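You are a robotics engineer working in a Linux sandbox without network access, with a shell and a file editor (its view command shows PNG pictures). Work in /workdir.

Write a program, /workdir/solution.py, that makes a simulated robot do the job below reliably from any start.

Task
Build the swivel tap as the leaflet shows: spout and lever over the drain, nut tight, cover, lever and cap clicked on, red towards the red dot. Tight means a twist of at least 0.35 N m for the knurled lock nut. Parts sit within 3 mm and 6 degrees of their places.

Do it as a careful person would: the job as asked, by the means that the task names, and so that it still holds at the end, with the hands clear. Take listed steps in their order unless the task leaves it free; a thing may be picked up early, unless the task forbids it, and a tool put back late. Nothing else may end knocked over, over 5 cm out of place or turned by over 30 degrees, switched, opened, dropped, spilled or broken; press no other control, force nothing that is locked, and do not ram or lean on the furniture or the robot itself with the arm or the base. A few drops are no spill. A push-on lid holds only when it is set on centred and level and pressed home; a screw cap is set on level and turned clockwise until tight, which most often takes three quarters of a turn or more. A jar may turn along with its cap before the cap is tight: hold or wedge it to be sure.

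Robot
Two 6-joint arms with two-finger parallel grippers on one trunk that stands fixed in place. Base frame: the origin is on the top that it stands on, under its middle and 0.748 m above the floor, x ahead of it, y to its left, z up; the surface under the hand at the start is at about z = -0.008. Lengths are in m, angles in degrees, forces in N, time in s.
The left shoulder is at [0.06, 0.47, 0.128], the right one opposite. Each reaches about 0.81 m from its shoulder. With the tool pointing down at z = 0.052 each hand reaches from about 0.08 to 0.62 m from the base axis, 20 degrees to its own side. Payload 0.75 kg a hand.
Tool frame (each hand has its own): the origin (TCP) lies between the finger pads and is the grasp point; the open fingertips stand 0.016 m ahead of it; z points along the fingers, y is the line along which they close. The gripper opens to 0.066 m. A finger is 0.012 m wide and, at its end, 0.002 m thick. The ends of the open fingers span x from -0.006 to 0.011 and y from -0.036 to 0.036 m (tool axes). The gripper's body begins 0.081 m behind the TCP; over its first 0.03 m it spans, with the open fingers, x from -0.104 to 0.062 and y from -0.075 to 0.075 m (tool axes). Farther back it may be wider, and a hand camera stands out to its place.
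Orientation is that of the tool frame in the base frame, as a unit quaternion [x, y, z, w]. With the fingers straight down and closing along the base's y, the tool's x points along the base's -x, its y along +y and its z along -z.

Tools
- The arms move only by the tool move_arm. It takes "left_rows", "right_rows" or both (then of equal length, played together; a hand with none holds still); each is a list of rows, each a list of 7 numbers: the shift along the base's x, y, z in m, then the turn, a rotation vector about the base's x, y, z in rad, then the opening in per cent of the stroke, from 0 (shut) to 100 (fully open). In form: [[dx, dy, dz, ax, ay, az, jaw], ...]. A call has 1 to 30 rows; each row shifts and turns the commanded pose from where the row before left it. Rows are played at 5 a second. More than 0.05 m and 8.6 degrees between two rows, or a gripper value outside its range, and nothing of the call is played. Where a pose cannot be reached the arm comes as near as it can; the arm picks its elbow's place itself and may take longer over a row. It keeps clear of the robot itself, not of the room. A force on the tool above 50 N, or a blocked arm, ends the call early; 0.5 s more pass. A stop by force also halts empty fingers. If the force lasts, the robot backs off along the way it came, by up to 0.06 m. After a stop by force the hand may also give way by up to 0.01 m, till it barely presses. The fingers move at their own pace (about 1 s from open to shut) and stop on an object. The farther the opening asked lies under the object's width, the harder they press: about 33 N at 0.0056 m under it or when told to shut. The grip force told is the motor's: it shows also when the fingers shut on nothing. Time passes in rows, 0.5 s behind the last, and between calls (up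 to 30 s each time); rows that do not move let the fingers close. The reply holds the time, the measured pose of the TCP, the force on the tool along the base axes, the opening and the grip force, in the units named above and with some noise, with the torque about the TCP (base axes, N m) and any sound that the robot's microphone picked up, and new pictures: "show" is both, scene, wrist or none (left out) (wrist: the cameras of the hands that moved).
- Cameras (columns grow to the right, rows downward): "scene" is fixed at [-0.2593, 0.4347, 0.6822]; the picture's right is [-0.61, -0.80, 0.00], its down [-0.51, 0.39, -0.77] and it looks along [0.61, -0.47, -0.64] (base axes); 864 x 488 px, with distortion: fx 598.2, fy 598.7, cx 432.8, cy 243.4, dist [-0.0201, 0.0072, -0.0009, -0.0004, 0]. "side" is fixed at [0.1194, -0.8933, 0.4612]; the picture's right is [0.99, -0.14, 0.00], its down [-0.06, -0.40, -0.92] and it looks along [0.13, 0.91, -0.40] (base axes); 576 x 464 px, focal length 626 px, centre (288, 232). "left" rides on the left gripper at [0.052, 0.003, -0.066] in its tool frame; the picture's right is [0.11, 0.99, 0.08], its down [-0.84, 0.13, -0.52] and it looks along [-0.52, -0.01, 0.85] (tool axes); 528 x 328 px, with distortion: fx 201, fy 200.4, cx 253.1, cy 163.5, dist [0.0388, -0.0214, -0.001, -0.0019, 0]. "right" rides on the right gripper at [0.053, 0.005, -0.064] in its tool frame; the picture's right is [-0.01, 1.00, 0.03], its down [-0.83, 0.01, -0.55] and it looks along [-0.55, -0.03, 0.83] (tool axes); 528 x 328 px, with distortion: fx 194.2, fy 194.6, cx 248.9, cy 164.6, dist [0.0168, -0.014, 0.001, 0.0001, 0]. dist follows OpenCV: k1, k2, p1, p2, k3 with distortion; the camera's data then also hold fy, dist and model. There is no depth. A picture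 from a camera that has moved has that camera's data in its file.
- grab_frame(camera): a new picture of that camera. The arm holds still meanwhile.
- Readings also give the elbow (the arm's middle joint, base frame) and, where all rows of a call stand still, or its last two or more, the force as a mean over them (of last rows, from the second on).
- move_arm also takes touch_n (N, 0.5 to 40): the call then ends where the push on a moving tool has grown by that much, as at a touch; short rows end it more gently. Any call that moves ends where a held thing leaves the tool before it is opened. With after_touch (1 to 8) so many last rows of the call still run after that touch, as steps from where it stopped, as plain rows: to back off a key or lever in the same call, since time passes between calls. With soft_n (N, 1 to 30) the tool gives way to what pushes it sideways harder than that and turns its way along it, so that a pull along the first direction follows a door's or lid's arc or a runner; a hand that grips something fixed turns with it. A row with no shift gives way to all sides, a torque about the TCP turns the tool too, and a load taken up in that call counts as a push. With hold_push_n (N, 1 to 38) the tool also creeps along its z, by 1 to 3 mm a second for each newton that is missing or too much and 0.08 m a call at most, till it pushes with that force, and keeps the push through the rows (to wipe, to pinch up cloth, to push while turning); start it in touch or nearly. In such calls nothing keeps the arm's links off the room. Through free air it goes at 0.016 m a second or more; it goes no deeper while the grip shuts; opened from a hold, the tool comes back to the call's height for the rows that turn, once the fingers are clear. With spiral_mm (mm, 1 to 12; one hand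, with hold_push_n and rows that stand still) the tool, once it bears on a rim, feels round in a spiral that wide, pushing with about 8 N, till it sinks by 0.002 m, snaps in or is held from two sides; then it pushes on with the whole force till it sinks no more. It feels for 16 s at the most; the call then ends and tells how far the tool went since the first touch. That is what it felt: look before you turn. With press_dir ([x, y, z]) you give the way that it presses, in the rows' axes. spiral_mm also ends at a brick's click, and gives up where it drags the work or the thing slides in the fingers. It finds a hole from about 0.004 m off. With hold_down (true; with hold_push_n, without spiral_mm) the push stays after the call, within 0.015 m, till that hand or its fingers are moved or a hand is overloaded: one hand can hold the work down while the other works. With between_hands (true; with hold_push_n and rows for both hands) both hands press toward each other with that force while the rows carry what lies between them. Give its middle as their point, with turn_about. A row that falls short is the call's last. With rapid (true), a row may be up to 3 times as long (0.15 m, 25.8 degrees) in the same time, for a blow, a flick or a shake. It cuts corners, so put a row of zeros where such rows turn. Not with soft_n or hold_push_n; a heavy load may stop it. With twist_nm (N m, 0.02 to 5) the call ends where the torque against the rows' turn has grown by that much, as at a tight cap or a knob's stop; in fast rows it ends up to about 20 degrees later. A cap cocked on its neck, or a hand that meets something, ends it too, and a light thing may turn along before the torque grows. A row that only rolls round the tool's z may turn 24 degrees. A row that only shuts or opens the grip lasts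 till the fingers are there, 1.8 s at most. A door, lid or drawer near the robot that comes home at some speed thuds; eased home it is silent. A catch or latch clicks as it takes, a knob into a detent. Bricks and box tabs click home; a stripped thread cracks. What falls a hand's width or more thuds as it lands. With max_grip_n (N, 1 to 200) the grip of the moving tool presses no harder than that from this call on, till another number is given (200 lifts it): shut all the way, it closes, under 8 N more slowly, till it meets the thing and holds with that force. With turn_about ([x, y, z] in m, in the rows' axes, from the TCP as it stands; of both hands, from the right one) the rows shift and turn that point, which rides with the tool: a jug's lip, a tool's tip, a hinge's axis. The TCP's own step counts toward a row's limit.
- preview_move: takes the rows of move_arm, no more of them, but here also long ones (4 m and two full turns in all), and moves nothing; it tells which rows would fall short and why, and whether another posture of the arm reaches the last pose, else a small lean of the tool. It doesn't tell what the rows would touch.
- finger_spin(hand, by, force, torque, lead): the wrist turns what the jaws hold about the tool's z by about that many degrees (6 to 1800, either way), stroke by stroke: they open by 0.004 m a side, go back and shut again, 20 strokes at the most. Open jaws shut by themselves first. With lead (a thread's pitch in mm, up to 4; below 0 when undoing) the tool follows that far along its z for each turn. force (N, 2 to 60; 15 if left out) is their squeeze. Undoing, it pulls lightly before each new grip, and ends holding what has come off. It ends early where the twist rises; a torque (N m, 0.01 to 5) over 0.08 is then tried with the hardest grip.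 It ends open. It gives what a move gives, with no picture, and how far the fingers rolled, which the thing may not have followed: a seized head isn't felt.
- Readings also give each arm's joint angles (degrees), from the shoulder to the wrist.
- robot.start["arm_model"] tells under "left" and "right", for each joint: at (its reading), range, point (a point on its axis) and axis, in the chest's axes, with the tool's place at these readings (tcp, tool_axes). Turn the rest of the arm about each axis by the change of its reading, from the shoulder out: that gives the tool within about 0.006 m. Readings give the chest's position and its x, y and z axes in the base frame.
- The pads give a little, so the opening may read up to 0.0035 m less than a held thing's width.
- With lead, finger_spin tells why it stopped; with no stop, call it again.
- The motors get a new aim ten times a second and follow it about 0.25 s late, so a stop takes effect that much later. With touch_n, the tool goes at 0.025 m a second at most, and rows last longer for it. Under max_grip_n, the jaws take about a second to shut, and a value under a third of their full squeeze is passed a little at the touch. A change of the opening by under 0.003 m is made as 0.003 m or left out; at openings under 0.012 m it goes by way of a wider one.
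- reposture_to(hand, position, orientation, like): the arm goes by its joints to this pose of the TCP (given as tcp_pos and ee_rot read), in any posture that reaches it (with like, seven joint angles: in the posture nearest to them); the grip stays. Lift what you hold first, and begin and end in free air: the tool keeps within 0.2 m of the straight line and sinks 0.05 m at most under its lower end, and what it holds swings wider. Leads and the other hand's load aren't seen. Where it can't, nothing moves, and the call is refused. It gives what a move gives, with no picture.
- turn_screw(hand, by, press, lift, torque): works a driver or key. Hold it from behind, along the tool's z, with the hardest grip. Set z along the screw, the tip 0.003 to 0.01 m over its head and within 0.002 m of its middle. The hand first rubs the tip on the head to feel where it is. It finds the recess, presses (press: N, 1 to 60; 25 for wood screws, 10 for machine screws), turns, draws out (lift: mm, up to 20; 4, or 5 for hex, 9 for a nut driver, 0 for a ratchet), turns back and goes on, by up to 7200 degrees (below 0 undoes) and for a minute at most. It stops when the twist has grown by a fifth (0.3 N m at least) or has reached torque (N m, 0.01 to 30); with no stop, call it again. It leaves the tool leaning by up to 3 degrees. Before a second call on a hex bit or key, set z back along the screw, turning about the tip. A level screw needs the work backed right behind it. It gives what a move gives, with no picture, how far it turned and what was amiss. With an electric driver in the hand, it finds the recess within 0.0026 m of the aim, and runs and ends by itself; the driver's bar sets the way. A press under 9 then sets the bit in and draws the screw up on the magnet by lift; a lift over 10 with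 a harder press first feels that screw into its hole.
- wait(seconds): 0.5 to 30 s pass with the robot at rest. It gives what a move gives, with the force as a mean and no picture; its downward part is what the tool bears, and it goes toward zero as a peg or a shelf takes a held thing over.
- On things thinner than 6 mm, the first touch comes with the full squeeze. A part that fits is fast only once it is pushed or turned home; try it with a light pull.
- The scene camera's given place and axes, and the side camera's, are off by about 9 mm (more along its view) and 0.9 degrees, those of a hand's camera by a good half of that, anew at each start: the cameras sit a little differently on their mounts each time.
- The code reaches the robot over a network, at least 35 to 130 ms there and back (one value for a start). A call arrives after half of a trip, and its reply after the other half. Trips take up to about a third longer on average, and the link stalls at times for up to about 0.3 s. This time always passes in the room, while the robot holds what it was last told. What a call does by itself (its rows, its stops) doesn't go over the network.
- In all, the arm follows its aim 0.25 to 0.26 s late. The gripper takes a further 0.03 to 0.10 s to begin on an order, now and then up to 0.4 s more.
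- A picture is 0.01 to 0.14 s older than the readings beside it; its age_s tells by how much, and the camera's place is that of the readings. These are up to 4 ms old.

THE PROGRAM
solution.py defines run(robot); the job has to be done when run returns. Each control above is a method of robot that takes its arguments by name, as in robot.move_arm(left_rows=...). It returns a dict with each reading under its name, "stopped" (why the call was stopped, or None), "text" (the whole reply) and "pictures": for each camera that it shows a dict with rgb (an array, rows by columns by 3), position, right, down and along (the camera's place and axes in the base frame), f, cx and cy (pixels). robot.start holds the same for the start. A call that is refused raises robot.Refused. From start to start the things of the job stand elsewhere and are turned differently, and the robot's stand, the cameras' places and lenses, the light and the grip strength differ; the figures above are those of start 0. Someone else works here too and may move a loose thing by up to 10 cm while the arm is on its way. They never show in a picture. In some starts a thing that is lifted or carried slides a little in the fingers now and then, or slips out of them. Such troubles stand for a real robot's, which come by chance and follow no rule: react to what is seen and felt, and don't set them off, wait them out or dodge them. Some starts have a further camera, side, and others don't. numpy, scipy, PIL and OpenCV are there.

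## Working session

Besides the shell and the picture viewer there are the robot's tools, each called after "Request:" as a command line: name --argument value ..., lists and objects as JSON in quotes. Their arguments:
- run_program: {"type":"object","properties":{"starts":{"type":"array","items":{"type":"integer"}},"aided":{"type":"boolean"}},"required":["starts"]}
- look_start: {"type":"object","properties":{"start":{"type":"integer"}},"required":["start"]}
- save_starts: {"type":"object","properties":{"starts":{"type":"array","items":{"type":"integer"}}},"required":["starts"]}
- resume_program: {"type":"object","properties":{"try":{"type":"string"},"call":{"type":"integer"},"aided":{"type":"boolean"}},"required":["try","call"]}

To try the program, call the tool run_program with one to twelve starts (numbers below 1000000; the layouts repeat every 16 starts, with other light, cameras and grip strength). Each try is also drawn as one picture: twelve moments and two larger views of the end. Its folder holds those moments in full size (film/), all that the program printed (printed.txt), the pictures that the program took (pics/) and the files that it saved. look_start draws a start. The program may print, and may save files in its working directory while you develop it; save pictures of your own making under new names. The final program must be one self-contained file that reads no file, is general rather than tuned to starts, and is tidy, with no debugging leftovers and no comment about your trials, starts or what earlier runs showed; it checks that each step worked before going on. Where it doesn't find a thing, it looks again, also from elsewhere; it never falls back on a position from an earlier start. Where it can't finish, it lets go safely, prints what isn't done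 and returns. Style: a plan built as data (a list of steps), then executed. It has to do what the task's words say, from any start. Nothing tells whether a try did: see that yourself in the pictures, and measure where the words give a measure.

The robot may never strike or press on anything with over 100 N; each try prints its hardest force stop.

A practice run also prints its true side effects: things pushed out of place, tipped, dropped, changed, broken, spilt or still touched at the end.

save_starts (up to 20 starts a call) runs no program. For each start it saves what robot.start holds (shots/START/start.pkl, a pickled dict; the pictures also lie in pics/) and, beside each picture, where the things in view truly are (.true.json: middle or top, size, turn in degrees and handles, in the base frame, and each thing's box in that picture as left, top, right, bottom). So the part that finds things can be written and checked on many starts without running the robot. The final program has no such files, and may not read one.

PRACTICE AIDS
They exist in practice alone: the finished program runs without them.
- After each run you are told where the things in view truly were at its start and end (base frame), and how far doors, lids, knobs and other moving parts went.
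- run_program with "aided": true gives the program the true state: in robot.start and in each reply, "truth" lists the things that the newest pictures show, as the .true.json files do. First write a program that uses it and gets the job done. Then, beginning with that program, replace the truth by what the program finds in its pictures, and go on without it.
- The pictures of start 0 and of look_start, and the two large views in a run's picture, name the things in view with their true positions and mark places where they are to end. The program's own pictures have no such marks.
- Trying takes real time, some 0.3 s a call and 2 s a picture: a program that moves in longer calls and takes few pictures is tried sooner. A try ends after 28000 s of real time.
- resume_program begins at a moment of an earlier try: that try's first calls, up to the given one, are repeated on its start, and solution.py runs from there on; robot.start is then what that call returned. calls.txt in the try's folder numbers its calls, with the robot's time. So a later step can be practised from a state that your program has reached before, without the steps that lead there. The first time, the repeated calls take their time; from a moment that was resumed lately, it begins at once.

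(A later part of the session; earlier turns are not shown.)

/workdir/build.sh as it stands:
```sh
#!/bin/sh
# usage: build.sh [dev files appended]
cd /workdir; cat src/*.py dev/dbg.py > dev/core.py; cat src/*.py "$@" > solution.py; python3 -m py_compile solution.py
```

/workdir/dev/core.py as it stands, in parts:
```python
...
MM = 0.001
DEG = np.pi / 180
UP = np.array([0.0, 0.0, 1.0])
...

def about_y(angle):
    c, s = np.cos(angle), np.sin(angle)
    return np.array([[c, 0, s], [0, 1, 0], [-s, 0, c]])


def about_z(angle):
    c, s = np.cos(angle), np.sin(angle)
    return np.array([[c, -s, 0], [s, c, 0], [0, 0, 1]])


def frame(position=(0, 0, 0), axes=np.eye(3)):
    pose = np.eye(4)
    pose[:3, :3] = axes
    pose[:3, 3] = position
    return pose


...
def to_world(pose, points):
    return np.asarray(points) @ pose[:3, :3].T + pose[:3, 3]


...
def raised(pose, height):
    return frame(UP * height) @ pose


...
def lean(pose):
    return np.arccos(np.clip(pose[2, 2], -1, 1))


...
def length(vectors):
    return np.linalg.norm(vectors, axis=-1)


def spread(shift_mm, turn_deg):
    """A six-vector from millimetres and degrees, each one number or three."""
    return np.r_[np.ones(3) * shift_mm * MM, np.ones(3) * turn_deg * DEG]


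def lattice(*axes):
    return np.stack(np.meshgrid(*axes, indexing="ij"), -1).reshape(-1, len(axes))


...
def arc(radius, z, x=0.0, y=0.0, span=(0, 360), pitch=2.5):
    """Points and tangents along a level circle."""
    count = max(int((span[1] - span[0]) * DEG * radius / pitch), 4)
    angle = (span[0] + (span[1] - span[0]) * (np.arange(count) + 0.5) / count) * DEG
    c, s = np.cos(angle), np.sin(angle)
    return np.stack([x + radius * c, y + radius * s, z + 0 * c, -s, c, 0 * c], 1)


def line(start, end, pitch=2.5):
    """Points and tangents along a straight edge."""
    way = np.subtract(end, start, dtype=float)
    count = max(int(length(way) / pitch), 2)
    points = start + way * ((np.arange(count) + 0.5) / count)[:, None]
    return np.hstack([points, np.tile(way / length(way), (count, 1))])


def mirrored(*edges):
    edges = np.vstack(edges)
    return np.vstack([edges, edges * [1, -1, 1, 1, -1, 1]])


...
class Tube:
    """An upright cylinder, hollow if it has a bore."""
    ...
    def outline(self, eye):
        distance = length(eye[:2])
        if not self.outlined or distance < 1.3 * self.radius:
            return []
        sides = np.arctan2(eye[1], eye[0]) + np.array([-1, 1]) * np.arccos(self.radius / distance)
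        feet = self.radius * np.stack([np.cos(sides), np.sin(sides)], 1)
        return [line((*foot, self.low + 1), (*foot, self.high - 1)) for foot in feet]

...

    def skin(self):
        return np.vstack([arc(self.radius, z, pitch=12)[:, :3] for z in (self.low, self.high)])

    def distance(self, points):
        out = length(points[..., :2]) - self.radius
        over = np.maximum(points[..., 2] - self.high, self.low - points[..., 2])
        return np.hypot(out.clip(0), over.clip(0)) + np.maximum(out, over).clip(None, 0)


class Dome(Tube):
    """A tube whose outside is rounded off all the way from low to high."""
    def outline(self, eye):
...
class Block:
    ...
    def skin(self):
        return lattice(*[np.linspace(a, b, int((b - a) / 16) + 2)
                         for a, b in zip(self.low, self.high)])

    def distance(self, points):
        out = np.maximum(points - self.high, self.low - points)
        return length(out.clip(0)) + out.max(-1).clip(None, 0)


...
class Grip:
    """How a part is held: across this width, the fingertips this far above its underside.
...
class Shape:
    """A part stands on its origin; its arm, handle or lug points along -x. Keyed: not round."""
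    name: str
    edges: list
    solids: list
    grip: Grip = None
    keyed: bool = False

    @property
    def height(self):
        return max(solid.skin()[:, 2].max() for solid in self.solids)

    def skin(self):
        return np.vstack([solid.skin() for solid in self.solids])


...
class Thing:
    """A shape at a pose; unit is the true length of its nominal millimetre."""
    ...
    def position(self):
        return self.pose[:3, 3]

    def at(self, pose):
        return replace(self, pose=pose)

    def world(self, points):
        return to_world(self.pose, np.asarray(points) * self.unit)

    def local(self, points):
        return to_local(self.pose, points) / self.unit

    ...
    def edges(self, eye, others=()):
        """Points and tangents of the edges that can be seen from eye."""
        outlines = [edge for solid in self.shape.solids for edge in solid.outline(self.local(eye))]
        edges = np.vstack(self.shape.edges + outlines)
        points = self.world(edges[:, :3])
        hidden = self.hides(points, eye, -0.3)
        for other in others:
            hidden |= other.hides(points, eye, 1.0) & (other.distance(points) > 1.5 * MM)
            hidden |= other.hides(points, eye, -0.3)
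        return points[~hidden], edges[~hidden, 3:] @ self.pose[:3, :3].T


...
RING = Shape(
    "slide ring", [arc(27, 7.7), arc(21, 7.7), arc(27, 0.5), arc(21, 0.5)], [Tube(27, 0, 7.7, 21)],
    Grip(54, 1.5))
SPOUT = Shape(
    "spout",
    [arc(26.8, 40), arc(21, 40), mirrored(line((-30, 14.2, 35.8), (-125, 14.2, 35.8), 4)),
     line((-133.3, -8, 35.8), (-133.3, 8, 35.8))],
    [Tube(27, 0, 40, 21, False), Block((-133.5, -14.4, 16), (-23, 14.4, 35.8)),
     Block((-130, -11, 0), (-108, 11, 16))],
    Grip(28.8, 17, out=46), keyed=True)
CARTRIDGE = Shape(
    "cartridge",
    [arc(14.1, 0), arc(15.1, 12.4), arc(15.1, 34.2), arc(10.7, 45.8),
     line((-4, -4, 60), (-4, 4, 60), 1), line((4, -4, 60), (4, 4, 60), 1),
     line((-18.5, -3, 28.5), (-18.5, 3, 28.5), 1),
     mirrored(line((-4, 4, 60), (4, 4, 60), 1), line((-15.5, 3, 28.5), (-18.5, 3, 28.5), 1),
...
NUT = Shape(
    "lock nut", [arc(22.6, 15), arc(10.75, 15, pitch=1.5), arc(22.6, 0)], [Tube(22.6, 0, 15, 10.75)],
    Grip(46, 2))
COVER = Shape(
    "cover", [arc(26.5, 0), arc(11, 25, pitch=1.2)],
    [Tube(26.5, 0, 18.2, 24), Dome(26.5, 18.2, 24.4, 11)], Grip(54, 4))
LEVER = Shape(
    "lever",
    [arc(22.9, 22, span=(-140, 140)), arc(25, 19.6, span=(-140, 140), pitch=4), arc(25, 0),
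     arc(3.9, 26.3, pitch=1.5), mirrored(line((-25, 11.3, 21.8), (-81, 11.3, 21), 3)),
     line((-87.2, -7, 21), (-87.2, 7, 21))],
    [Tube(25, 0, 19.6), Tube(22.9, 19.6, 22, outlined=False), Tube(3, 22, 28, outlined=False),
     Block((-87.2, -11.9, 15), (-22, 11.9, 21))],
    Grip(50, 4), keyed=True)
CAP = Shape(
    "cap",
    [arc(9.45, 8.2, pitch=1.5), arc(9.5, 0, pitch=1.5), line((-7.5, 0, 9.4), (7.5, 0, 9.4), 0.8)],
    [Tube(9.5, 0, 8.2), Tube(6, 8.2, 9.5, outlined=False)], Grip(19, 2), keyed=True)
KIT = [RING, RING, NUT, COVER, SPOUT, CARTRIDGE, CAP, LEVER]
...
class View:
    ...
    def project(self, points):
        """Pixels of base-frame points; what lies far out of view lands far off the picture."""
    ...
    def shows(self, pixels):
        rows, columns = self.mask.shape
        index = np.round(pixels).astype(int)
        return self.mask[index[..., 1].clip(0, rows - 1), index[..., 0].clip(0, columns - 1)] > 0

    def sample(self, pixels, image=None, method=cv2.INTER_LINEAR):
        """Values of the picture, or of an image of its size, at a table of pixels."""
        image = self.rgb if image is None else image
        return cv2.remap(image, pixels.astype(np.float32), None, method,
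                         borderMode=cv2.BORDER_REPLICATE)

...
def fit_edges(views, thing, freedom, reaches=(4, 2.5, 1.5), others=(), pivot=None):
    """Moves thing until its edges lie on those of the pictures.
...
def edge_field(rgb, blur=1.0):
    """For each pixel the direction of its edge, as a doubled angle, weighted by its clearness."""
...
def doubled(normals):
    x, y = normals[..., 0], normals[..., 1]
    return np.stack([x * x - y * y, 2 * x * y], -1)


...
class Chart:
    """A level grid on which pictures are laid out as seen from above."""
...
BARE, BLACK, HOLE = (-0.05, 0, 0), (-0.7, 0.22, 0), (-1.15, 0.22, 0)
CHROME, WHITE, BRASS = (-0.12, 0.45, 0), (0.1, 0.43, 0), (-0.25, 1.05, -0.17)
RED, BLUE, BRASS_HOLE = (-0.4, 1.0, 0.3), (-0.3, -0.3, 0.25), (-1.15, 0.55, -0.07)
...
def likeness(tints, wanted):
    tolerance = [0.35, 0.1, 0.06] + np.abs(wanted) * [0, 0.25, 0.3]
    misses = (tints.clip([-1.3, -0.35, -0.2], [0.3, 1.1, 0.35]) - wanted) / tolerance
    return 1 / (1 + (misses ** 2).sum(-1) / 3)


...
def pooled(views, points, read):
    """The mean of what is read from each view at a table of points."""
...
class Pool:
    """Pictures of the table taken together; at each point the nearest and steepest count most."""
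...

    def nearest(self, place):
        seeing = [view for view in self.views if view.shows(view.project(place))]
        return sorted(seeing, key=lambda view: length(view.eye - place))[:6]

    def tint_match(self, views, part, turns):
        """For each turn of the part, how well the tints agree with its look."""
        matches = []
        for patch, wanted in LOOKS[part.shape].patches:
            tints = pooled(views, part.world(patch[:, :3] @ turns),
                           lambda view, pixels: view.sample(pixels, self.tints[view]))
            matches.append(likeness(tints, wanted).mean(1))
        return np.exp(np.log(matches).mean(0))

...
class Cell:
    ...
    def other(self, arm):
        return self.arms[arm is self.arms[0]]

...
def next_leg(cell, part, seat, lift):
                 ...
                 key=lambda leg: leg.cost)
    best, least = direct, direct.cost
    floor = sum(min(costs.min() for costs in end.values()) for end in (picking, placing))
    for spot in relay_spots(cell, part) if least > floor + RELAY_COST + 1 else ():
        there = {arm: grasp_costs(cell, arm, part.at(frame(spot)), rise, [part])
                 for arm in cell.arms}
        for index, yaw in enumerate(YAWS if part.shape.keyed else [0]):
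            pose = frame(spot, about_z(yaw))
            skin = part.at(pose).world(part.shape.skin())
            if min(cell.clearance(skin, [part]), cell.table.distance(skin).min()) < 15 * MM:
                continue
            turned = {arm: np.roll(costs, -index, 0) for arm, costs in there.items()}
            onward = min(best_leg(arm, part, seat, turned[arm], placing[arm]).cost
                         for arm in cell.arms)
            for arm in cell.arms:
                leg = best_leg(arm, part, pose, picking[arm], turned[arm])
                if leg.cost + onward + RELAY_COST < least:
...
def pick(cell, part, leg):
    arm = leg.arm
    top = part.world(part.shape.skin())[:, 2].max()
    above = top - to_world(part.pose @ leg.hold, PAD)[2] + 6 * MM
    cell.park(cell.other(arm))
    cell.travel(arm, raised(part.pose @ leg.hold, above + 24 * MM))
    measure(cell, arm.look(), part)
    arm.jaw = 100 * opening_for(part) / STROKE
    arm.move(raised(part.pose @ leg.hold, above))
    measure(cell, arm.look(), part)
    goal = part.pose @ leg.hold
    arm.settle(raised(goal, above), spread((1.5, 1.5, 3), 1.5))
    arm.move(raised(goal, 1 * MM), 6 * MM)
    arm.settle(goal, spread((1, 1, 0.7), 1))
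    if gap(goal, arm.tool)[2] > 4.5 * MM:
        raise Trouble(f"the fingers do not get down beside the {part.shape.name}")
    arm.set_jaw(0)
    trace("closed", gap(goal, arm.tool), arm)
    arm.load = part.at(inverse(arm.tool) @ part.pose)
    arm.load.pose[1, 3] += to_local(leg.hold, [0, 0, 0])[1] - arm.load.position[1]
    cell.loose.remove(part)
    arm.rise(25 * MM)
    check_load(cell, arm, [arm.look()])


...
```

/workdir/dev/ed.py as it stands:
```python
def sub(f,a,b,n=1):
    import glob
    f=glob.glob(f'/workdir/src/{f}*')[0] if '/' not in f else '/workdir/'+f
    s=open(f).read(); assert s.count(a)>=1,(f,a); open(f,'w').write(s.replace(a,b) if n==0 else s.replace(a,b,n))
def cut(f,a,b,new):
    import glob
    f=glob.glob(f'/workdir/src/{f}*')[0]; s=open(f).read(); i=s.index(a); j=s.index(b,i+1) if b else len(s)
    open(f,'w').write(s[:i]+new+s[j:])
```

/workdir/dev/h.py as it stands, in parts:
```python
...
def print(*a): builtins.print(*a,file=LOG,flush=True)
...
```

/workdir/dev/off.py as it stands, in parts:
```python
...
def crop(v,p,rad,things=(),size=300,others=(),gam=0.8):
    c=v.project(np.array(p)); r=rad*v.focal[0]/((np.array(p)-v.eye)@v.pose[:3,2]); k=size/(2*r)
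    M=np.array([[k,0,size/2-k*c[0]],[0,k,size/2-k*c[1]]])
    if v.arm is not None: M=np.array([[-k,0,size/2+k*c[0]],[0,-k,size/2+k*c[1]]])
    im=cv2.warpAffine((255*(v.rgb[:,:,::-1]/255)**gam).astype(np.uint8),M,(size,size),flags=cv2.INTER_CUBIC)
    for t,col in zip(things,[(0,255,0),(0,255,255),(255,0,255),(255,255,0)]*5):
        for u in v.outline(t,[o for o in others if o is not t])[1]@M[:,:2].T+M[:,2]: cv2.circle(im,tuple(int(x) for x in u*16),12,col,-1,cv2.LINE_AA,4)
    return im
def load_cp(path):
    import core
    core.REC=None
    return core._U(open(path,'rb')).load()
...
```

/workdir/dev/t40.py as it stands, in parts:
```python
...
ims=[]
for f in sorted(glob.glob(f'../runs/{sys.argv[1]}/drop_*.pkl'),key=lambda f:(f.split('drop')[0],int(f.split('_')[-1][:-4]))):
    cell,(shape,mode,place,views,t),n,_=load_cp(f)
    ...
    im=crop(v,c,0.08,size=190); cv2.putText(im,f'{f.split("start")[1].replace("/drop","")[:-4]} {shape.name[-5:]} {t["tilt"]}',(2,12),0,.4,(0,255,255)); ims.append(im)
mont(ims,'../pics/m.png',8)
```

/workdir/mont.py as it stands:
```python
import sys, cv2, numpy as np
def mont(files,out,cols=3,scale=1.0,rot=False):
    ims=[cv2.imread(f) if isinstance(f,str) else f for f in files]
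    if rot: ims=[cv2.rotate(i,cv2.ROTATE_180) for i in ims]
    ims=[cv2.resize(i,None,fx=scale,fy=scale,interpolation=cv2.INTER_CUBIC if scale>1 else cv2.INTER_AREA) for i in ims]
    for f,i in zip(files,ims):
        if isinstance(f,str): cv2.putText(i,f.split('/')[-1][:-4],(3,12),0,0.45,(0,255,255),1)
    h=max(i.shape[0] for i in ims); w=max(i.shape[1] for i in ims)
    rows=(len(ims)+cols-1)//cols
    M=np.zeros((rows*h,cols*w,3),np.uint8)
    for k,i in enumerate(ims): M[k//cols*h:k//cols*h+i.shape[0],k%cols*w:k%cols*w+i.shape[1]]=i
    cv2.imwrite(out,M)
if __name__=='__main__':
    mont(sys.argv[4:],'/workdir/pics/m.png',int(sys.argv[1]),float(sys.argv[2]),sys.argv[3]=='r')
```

View /workdir/pics/m.png

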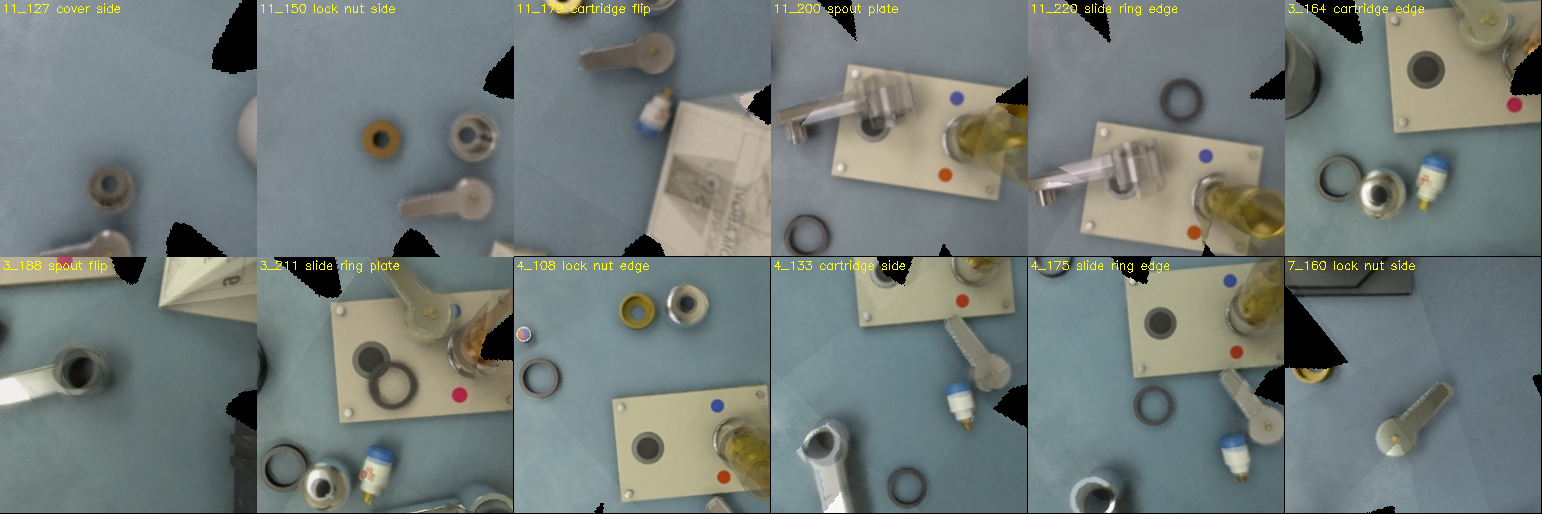

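```bash
cd /workdir/dev && cat > e4.py <<'EOF'
from ed import *
sub('10','''def about_y(angle):''','''def about_x(angle):
    c, s = np.cos(angle), np.sin(angle)
    return np.array([[1, 0, 0], [0, c, -s], [0, s, c]])


def about_y(angle):''')
sub('20','''    """A part stands on its origin; its arm, handle or lug points along -x. Keyed: not round."""
''','''    """A part stands on its origin; its arm, handle or lug points along -x. Keyed: not round.

    The edges of the underside count only where it has tipped over.
    """
''')
sub('20','''    keyed: bool = False
''','''    keyed: bool = False
    underside: list = ()
''')
sub('20','''        edges = np.vstack(self.shape.edges + outlines)
''','''        underside = self.shape.underside if lean(self.pose) > 45 * DEG else ()
        edges = np.vstack([*self.shape.edges, *outlines, *underside])
''')
sub('20','''    Grip(28.8, 17, out=46), keyed=True)''','''    Grip(28.8, 17, out=46), keyed=True,
    underside=[arc(26.8, 0), arc(21, 0), arc(11, 0, -119), line((27, 0, 1), (27, 0, 39)),
               mirrored(line((-30, 14.2, 16), (-106, 14.2, 16), 4)),
               line((-108, 0, 1), (-108, 0, 15)), line((-133.4, 0, 18), (-133.4, 0, 34))])''')
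sub('20','''    "lock nut", [arc(22.6, 15), arc(10.75, 15, pitch=1.5), arc(22.6, 0)], [Tube(22.6, 0, 15, 10.75)],
    Grip(46, 2))''','''    "lock nut", [arc(22.6, 15), arc(10.75, 15, pitch=1.5), arc(22.6, 0)],
    [Tube(22.6, 0, 15, 18), Tube(20, 12.2, 15, 10.75, False)], Grip(46, 2), underside=[arc(18, 0)])''')
sub('20','''Dome(26.5, 18.2, 24.4, 11)], Grip(54, 4))''','''Dome(26.5, 18.2, 24.4, 11)], Grip(54, 4), underside=[arc(24, 0)])''')
sub('20','''    Grip(50, 4), keyed=True)''','''    Grip(50, 4), keyed=True,
    underside=[arc(4.8, 0, pitch=1.5), mirrored(line((-26, 11.6, 15), (-81, 11.6, 15), 3))])''')
sub('20','''Grip(19, 2), keyed=True)''','''Grip(19, 2), keyed=True,
    underside=[arc(4, 0, pitch=1)])''')
sub('20','''    def local(self, points):''','''    def skin(self):
        return self.world(self.shape.skin())

    def resting(self, level):
        """This thing, raised or lowered until its lowest point is at that level."""
        return self.at(raised(self.pose, level - self.skin()[:, 2].min()))

    def local(self, points):''')
sub('70','part.at(pose).world(part.shape.skin())','part.at(pose).skin()')
sub('80','part.world(part.shape.skin())','part.skin()')
EOF
python3 e4.py; cat > ../src/58_tumbled.py <<'EOF'
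# ---------------------------------------------------------------- finding fallen parts

ROLLS = np.array([0, 20, 50, 90, 160, 180]) * DEG
LAYER = 6 * MM
# points inside each part, which show its tints whichever way it lies
CORES = {
    RING: [(arc(24, 4, pitch=12), BLACK)],
    SPOUT: [(line((-28, 0, 26), (-125, 0, 26), 12), CHROME)],
    CARTRIDGE: [(arc(5, 6), (-0.2, -0.3, 0)), (arc(5, 28), WHITE), (arc(1, 55), BRASS)],
    NUT: [(arc(19, 7.5, pitch=12), BRASS)],
    COVER: [(arc(19, 15, pitch=12), CHROME)],
    LEVER: [(arc(12, 12, pitch=12), CHROME), (line((-30, 0, 18), (-82, 0, 18), 10), CHROME)],
    CAP: [(arc(2, 5, 0, 6), RED), (arc(2, 5, 0, -6), BLUE)],
}


def postures(shape):
    """Axes for all the ways in which a part may come to rest."""
    if shape in (SPOUT, LEVER):
        ways = lattice(np.arange(0, 360, 3) * DEG, np.r_[ROLLS, -ROLLS[1:-1]], [0])
    else:
        ways = lattice(np.arange(0, 360, 12) * DEG, ROLLS, np.arange(3 if shape is CAP else 1) * 2.1)
    return [about_z(yaw) @ about_x(roll) @ about_z(spin) for yaw, roll, spin in ways]


def rough_poses(pool, part, chart, levels, allowed):
    """Lays the part in every posture over the allowed cells. Gives the likeliest poses first."""
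    layers = [chart.points(levels[0] + index * LAYER) for index in range(14)]
    fields = np.float32([pooled(pool.views, points, lambda view, at: edge_field(view.sample(at), 0.7))
                         for points in layers]).reshape(-1, 2)
    tints = np.float32([pooled(pool.views, points, pool.tints_at) for points in layers])
    likenesses = [likeness(tints, wanted).ravel() for _, wanted in CORES[part.shape]]

    def read(values, cells, points):
        steps = np.round((points - levels[0] * UP) / [chart.pitch, chart.pitch, LAYER]).astype(int)
        offsets = steps @ [1, allowed.shape[1], allowed.size]
        return values.take(cells[:, None] + offsets, 0, mode="wrap")

    found = []
    for axes, level in itertools.product(postures(part.shape), levels):
        laid, cells = part.at(frame(axes=axes)).resting(level), np.flatnonzero(allowed)
        tinted = np.mean([read(values, cells, laid.world(core[:, :3])).mean(1)
                          for values, (core, _) in zip(likenesses, CORES[part.shape])], 0)
        cells, tinted = cells[tinted >= 0.5 * tinted.max()], tinted[tinted >= 0.5 * tinted.max()]
        points, tangents = laid.edges(0.3 * UP)
        scores = -np.tensordot(read(fields, cells, points), doubled(tangents)) * tinted ** 0.5
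        place = chart.places.reshape(-1, 2)[cells[scores.argmax()]]
        found.append((scores.max() / len(points), frame((*place, 0)) @ laid.pose))
    poses = []
    for _, pose in sorted(found, key=lambda each: -each[0]):
        if len(poses) < 24 and all(length(to_world(pose - other, part.shape.skin()).mean(0)) > 8
                                   or pose[:3, 2] @ other[:3, 2] < 0.9 for other in poses):
            poses.append(pose)
    return poses


def fit_fallen(pool, part, others):
    """Fits a part that may lie in any way. Gives (merit, part)."""
    middle = part.skin().mean(0)
    views = pool.nearest(middle)
    if not views:
        return 0, part
    fit = fit_edges(views, part, spread(3, 5), (4, 3, 2, 1.5), others, frame(middle))
    tinted = [likeness(pooled(views, fit.thing.world(core[None, :, :3]), pool.tints_at), wanted).mean()
              for core, wanted in CORES[part.shape]]
    return fit.matched / (fit.shown + 20) * np.mean(tinted) ** 0.5, fit.thing


EOF
python3 - <<'EOF'
from ed import *
sub('57','''            tints = pooled(views, part.world(patch[:, :3] @ turns),
                           lambda view, pixels: view.sample(pixels, self.tints[view]))
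''','''            tints = pooled(views, part.world(patch[:, :3] @ turns), self.tints_at)
''')
sub('57','''    def nearest(self, place):''','''    def tints_at(self, view, pixels):
        return view.sample(pixels, self.tints[view])

    def nearest(self, place):''')
sub('58','''all(length(to_world(pose - other, part.shape.skin()).mean(0)) > 8
''','''all(length(to_world(pose - other, middle)) > 8 * MM
''')
sub('58','''    poses = []
''','''    poses, middle = [], part.shape.skin().mean(0) * part.unit
''')
EOF
cd ..; ./build.sh dev/dbg.py dev/h.py; cd dev; cat > t41.py <<'EOF'
from off import *
from core import *
ims=[]
fs=sorted(glob.glob(f'../runs/{sys.argv[1]}/drop_*.pkl'),key=lambda f:(f.split('drop')[0],int(f.split('_')[-1][:-4])))
for f in fs:
    cell,(shape,mode,place,views,t),n,_=load_cp(f); t0=time.time()
    if len(sys.argv)>2 and not any(k in shape.name for k in sys.argv[2:]): continue
    pool=Pool(views); chart=Chart(place[:2]-.18,place[:2]+.18,2*MM); pts=chart.points(cell.level+15*MM)
    allowed=(cell.table.distance(pts)>-25*MM)
    for o in cell.things+cell.stand: allowed&=o.distance(pts if o is cell.plate else pts-8*MM*UP)>3*MM
    part=Thing(shape,frame(),cell.plate.unit)
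    P=rough_poses(pool,part,chart,[cell.level,cell.plate.position[2]],allowed); t1=time.time()
    F=[fit_fallen(pool,part.at(p),cell.things) for p in P]; o=np.argsort([-x[0] for x in F]); b=F[o[0]][1]; c=b.skin().mean(0)
    el=[F[i][0] for i in o if length(F[i][1].skin().mean(0)-c)>.02]; fl=[(round(F[i][0],2),round(lean(F[i][1].pose)/DEG)) for i in o if length(F[i][1].skin().mean(0)-c)<.02 and F[i][1].pose[:3,2]@b.pose[:3,2]<.7]
    k=f.split("start")[1].replace("/drop","")[:-4]
    print(k,shape.name,'rank',o[0],'merit %.2f lean %.0f low %.1f'%(F[o[0]][0],lean(b.pose)/DEG,(b.skin()[:,2].min()-cell.level)/MM),'else',np.round(el[:1],2),'flip',fl[:1],'t %.0f'%(time.time()-t0),flush=True)
    v=max(views,key=lambda v:v.shows(v.project(b.skin())).sum())
    im=crop(v,c,0.09 if shape in(SPOUT,LEVER) else 0.05,[b],size=190); cv2.putText(im,f'{k} {lean(b.pose)/DEG:.0f}',(2,12),0,.4,(0,255,255)); ims.append(im)
mont(ims,'../pics/m.png',8)
EOF
python3 t41.py '042*' | sed 's/np.float64//'
```

```text
1_120 cartridge rank 4 merit 0.55 lean 1 low 10.8 else [0.21] flip [((0.28), 165)] t 8
1_143 spout rank 3 merit 0.72 lean 1 low 9.1 else [0.57] flip [((0.64), 180)] t 53
1_166 slide ring rank 5 merit 0.38 lean 161 low 13.6 else [0.36] flip [((0.37), 39)] t 3
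11_101 lever rank 6 merit 0.52 lean 97 low -4.7 else [0.5] flip [((0.37), 87)] t 26
11_127 cover rank 0 merit 0.50 lean 179 low 3.5 else [0.4] flip [((0.36), 5)] t 5
11_150 lock nut rank 0 merit 0.80 lean 1 low 0.4 else [] flip [((0.51), 177)] t 2
11_179 cartridge rank 13 merit 0.62 lean 89 low 0.6 else [0.27] flip [((0.26), 156)] t 7
11_200 spout rank 5 merit 0.29 lean 6 low -2.6 else [0.26] flip [] t 37
11_220 slide ring rank 3 merit 0.76 lean 178 low -1.1 else [0.35] flip [((0.76), 1)] t 3
13_101 cover rank 1 merit 0.46 lean 169 low 3.1 else [0.34] flip [((0.31), 11)] t 10
13_129 cartridge rank 5 merit 0.46 lean 3 low 9.1 else [0.27] flip [((0.37), 160)] t 9
13_153 spout rank 0 merit 0.35 lean 3 low -1.5 else [0.26] flip [((0.27), 178)] t 58
13_175 slide ring rank 0 merit 0.74 lean 178 low -1.0 else [0.32] flip [((0.74), 2)] t 3
3_111 lever rank 0 merit 0.68 lean 2 low 11.8 else [0.58] flip [((0.59), 171)] t 28
3_132 cover rank 7 merit 0.68 lean 4 low -1.4 else [0.42] flip [((0.44), 161)] t 4
3_164 cartridge rank 1 merit 0.67 lean 90 low -1.2 else [0.29] flip [((0.32), 19)] t 8
3_188 spout rank 0 merit 0.59 lean 178 low -0.3 else [0.51] flip [((0.54), 3)] t 27
3_211 slide ring rank 8 merit 0.75 lean 179 low 11.1 else [] flip [((0.75), 2)] t 4
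4_108 lock nut rank 2 merit 0.59 lean 178 low 1.1 else [0.43] flip [((0.53), 39)] t 3
4_133 cartridge rank 8 merit 0.77 lean 89 low 0.5 else [0.37] flip [((0.32), 23)] t 9
4_175 slide ring rank 0 merit 0.76 lean 2 low -0.9 else [0.3] flip [((0.76), 178)] t 3
7_91 cap rank 0 merit 0.73 lean 1 low 8.5 else [0.29] flip [((0.53), 176)] t 4
7_117 lever rank 1 merit 0.52 lean 2 low -0.4 else [0.39] flip [((0.46), 170)] t 62
7_138 cover rank 0 merit 0.55 lean 175 low -1.5 else [0.36] flip [((0.38), 11)] t 9
7_160 lock nut rank 8 merit 0.34 lean 13 low 3.2 else [0.3] flip [((0.25), 163)] t 2
```

View /workdir/pics/m.png

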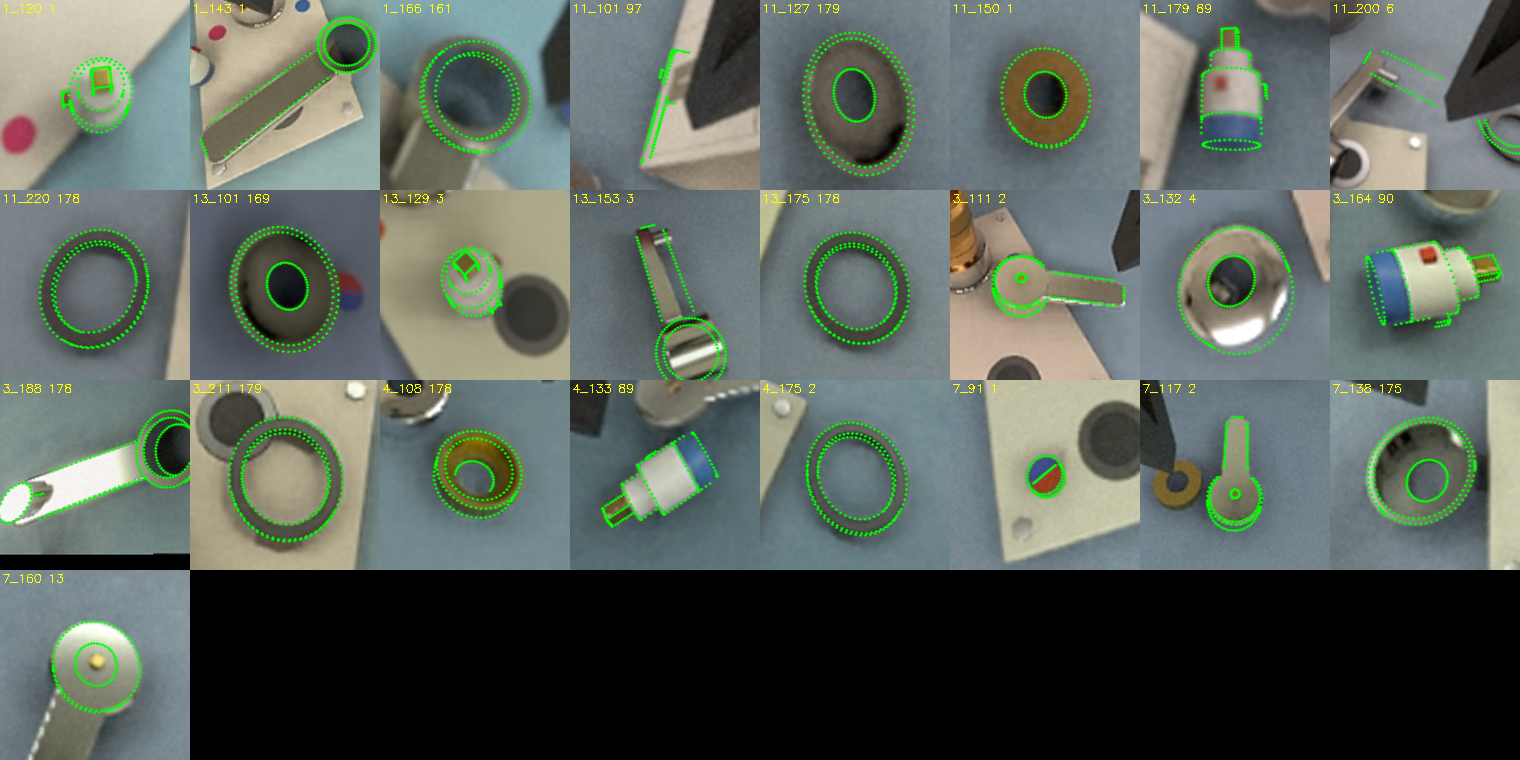

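```bash
cd /workdir/dev && cat > t42.py <<'EOF'
from off import *
from core import *
cell,(shape,mode,place,views,t),n,_=load_cp('../runs/042_start13/drop_153.pkl'); u=cell.plate.unit; print(t,u)
best=None
for yaw in np.arange(0,360,90)+t['yaw']:
  for r in (90,-90):
    R=about_z(yaw*DEG)@about_x(r*DEG); p=Thing(shape,frame(np.array(t['centre'])-R@[-53.5,0,20]*u,R),u).resting(cell.level)
    for d in lattice([-4,0,4],[-4,0,4],[0]):
        f=fit_edges(views,p.at(frame(d*MM)@p.pose),spread((3,3,1),(1,1,3)),(4,3,2,1.5),pivot=frame(t['centre']))
        if not best or f.matched>best.matched: best=f
b=best.thing; print(best.share,b.pose)
ims=[]
for v in views:
    X,Z=np.meshgrid(np.arange(-145,40,.25),np.arange(50,-10,-.25)); up=np.sign(b.pose[2,1])
    im=v.sample(v.project(b.world(np.dstack([X,0*X+up*7,Z]))),method=cv2.INTER_CUBIC).clip(0,255); im=np.ascontiguousarray((255*(im[:,:,::-1]/255)**.7).astype(np.uint8))
    e=b.local(v.eye)
    for q in b.local(v.outline(b)[0]):
        q=q+(e-q)*(up*7-q[1])/(e-q)[1]; cv2.circle(im,(int((q[0]+145)*4),int((50-q[2])*4)),1,(0,255,0),-1)
    ims.append(im)
mont(ims,'../pics/m.png',2)
EOF
python3 t42.py
```

```text
{'name': 'chrome spout', 'centre': [0.294, 0.387, 0.014], 'size': [0.053, 0.159, 0.039], 'yaw': 179.0, 'tilt': 90, 'foot_top_z': [-0.019, 0.048]} 0.0009847645420481262
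0.5354223433242506 [[-0.9987  0.0489  0.0115  0.2433]
 [ 0.012   0.0103  0.9999  0.3673]
 [ 0.0488  0.9987 -0.0109  0.0187]
 [ 0.      0.      0.      1.    ]]
```

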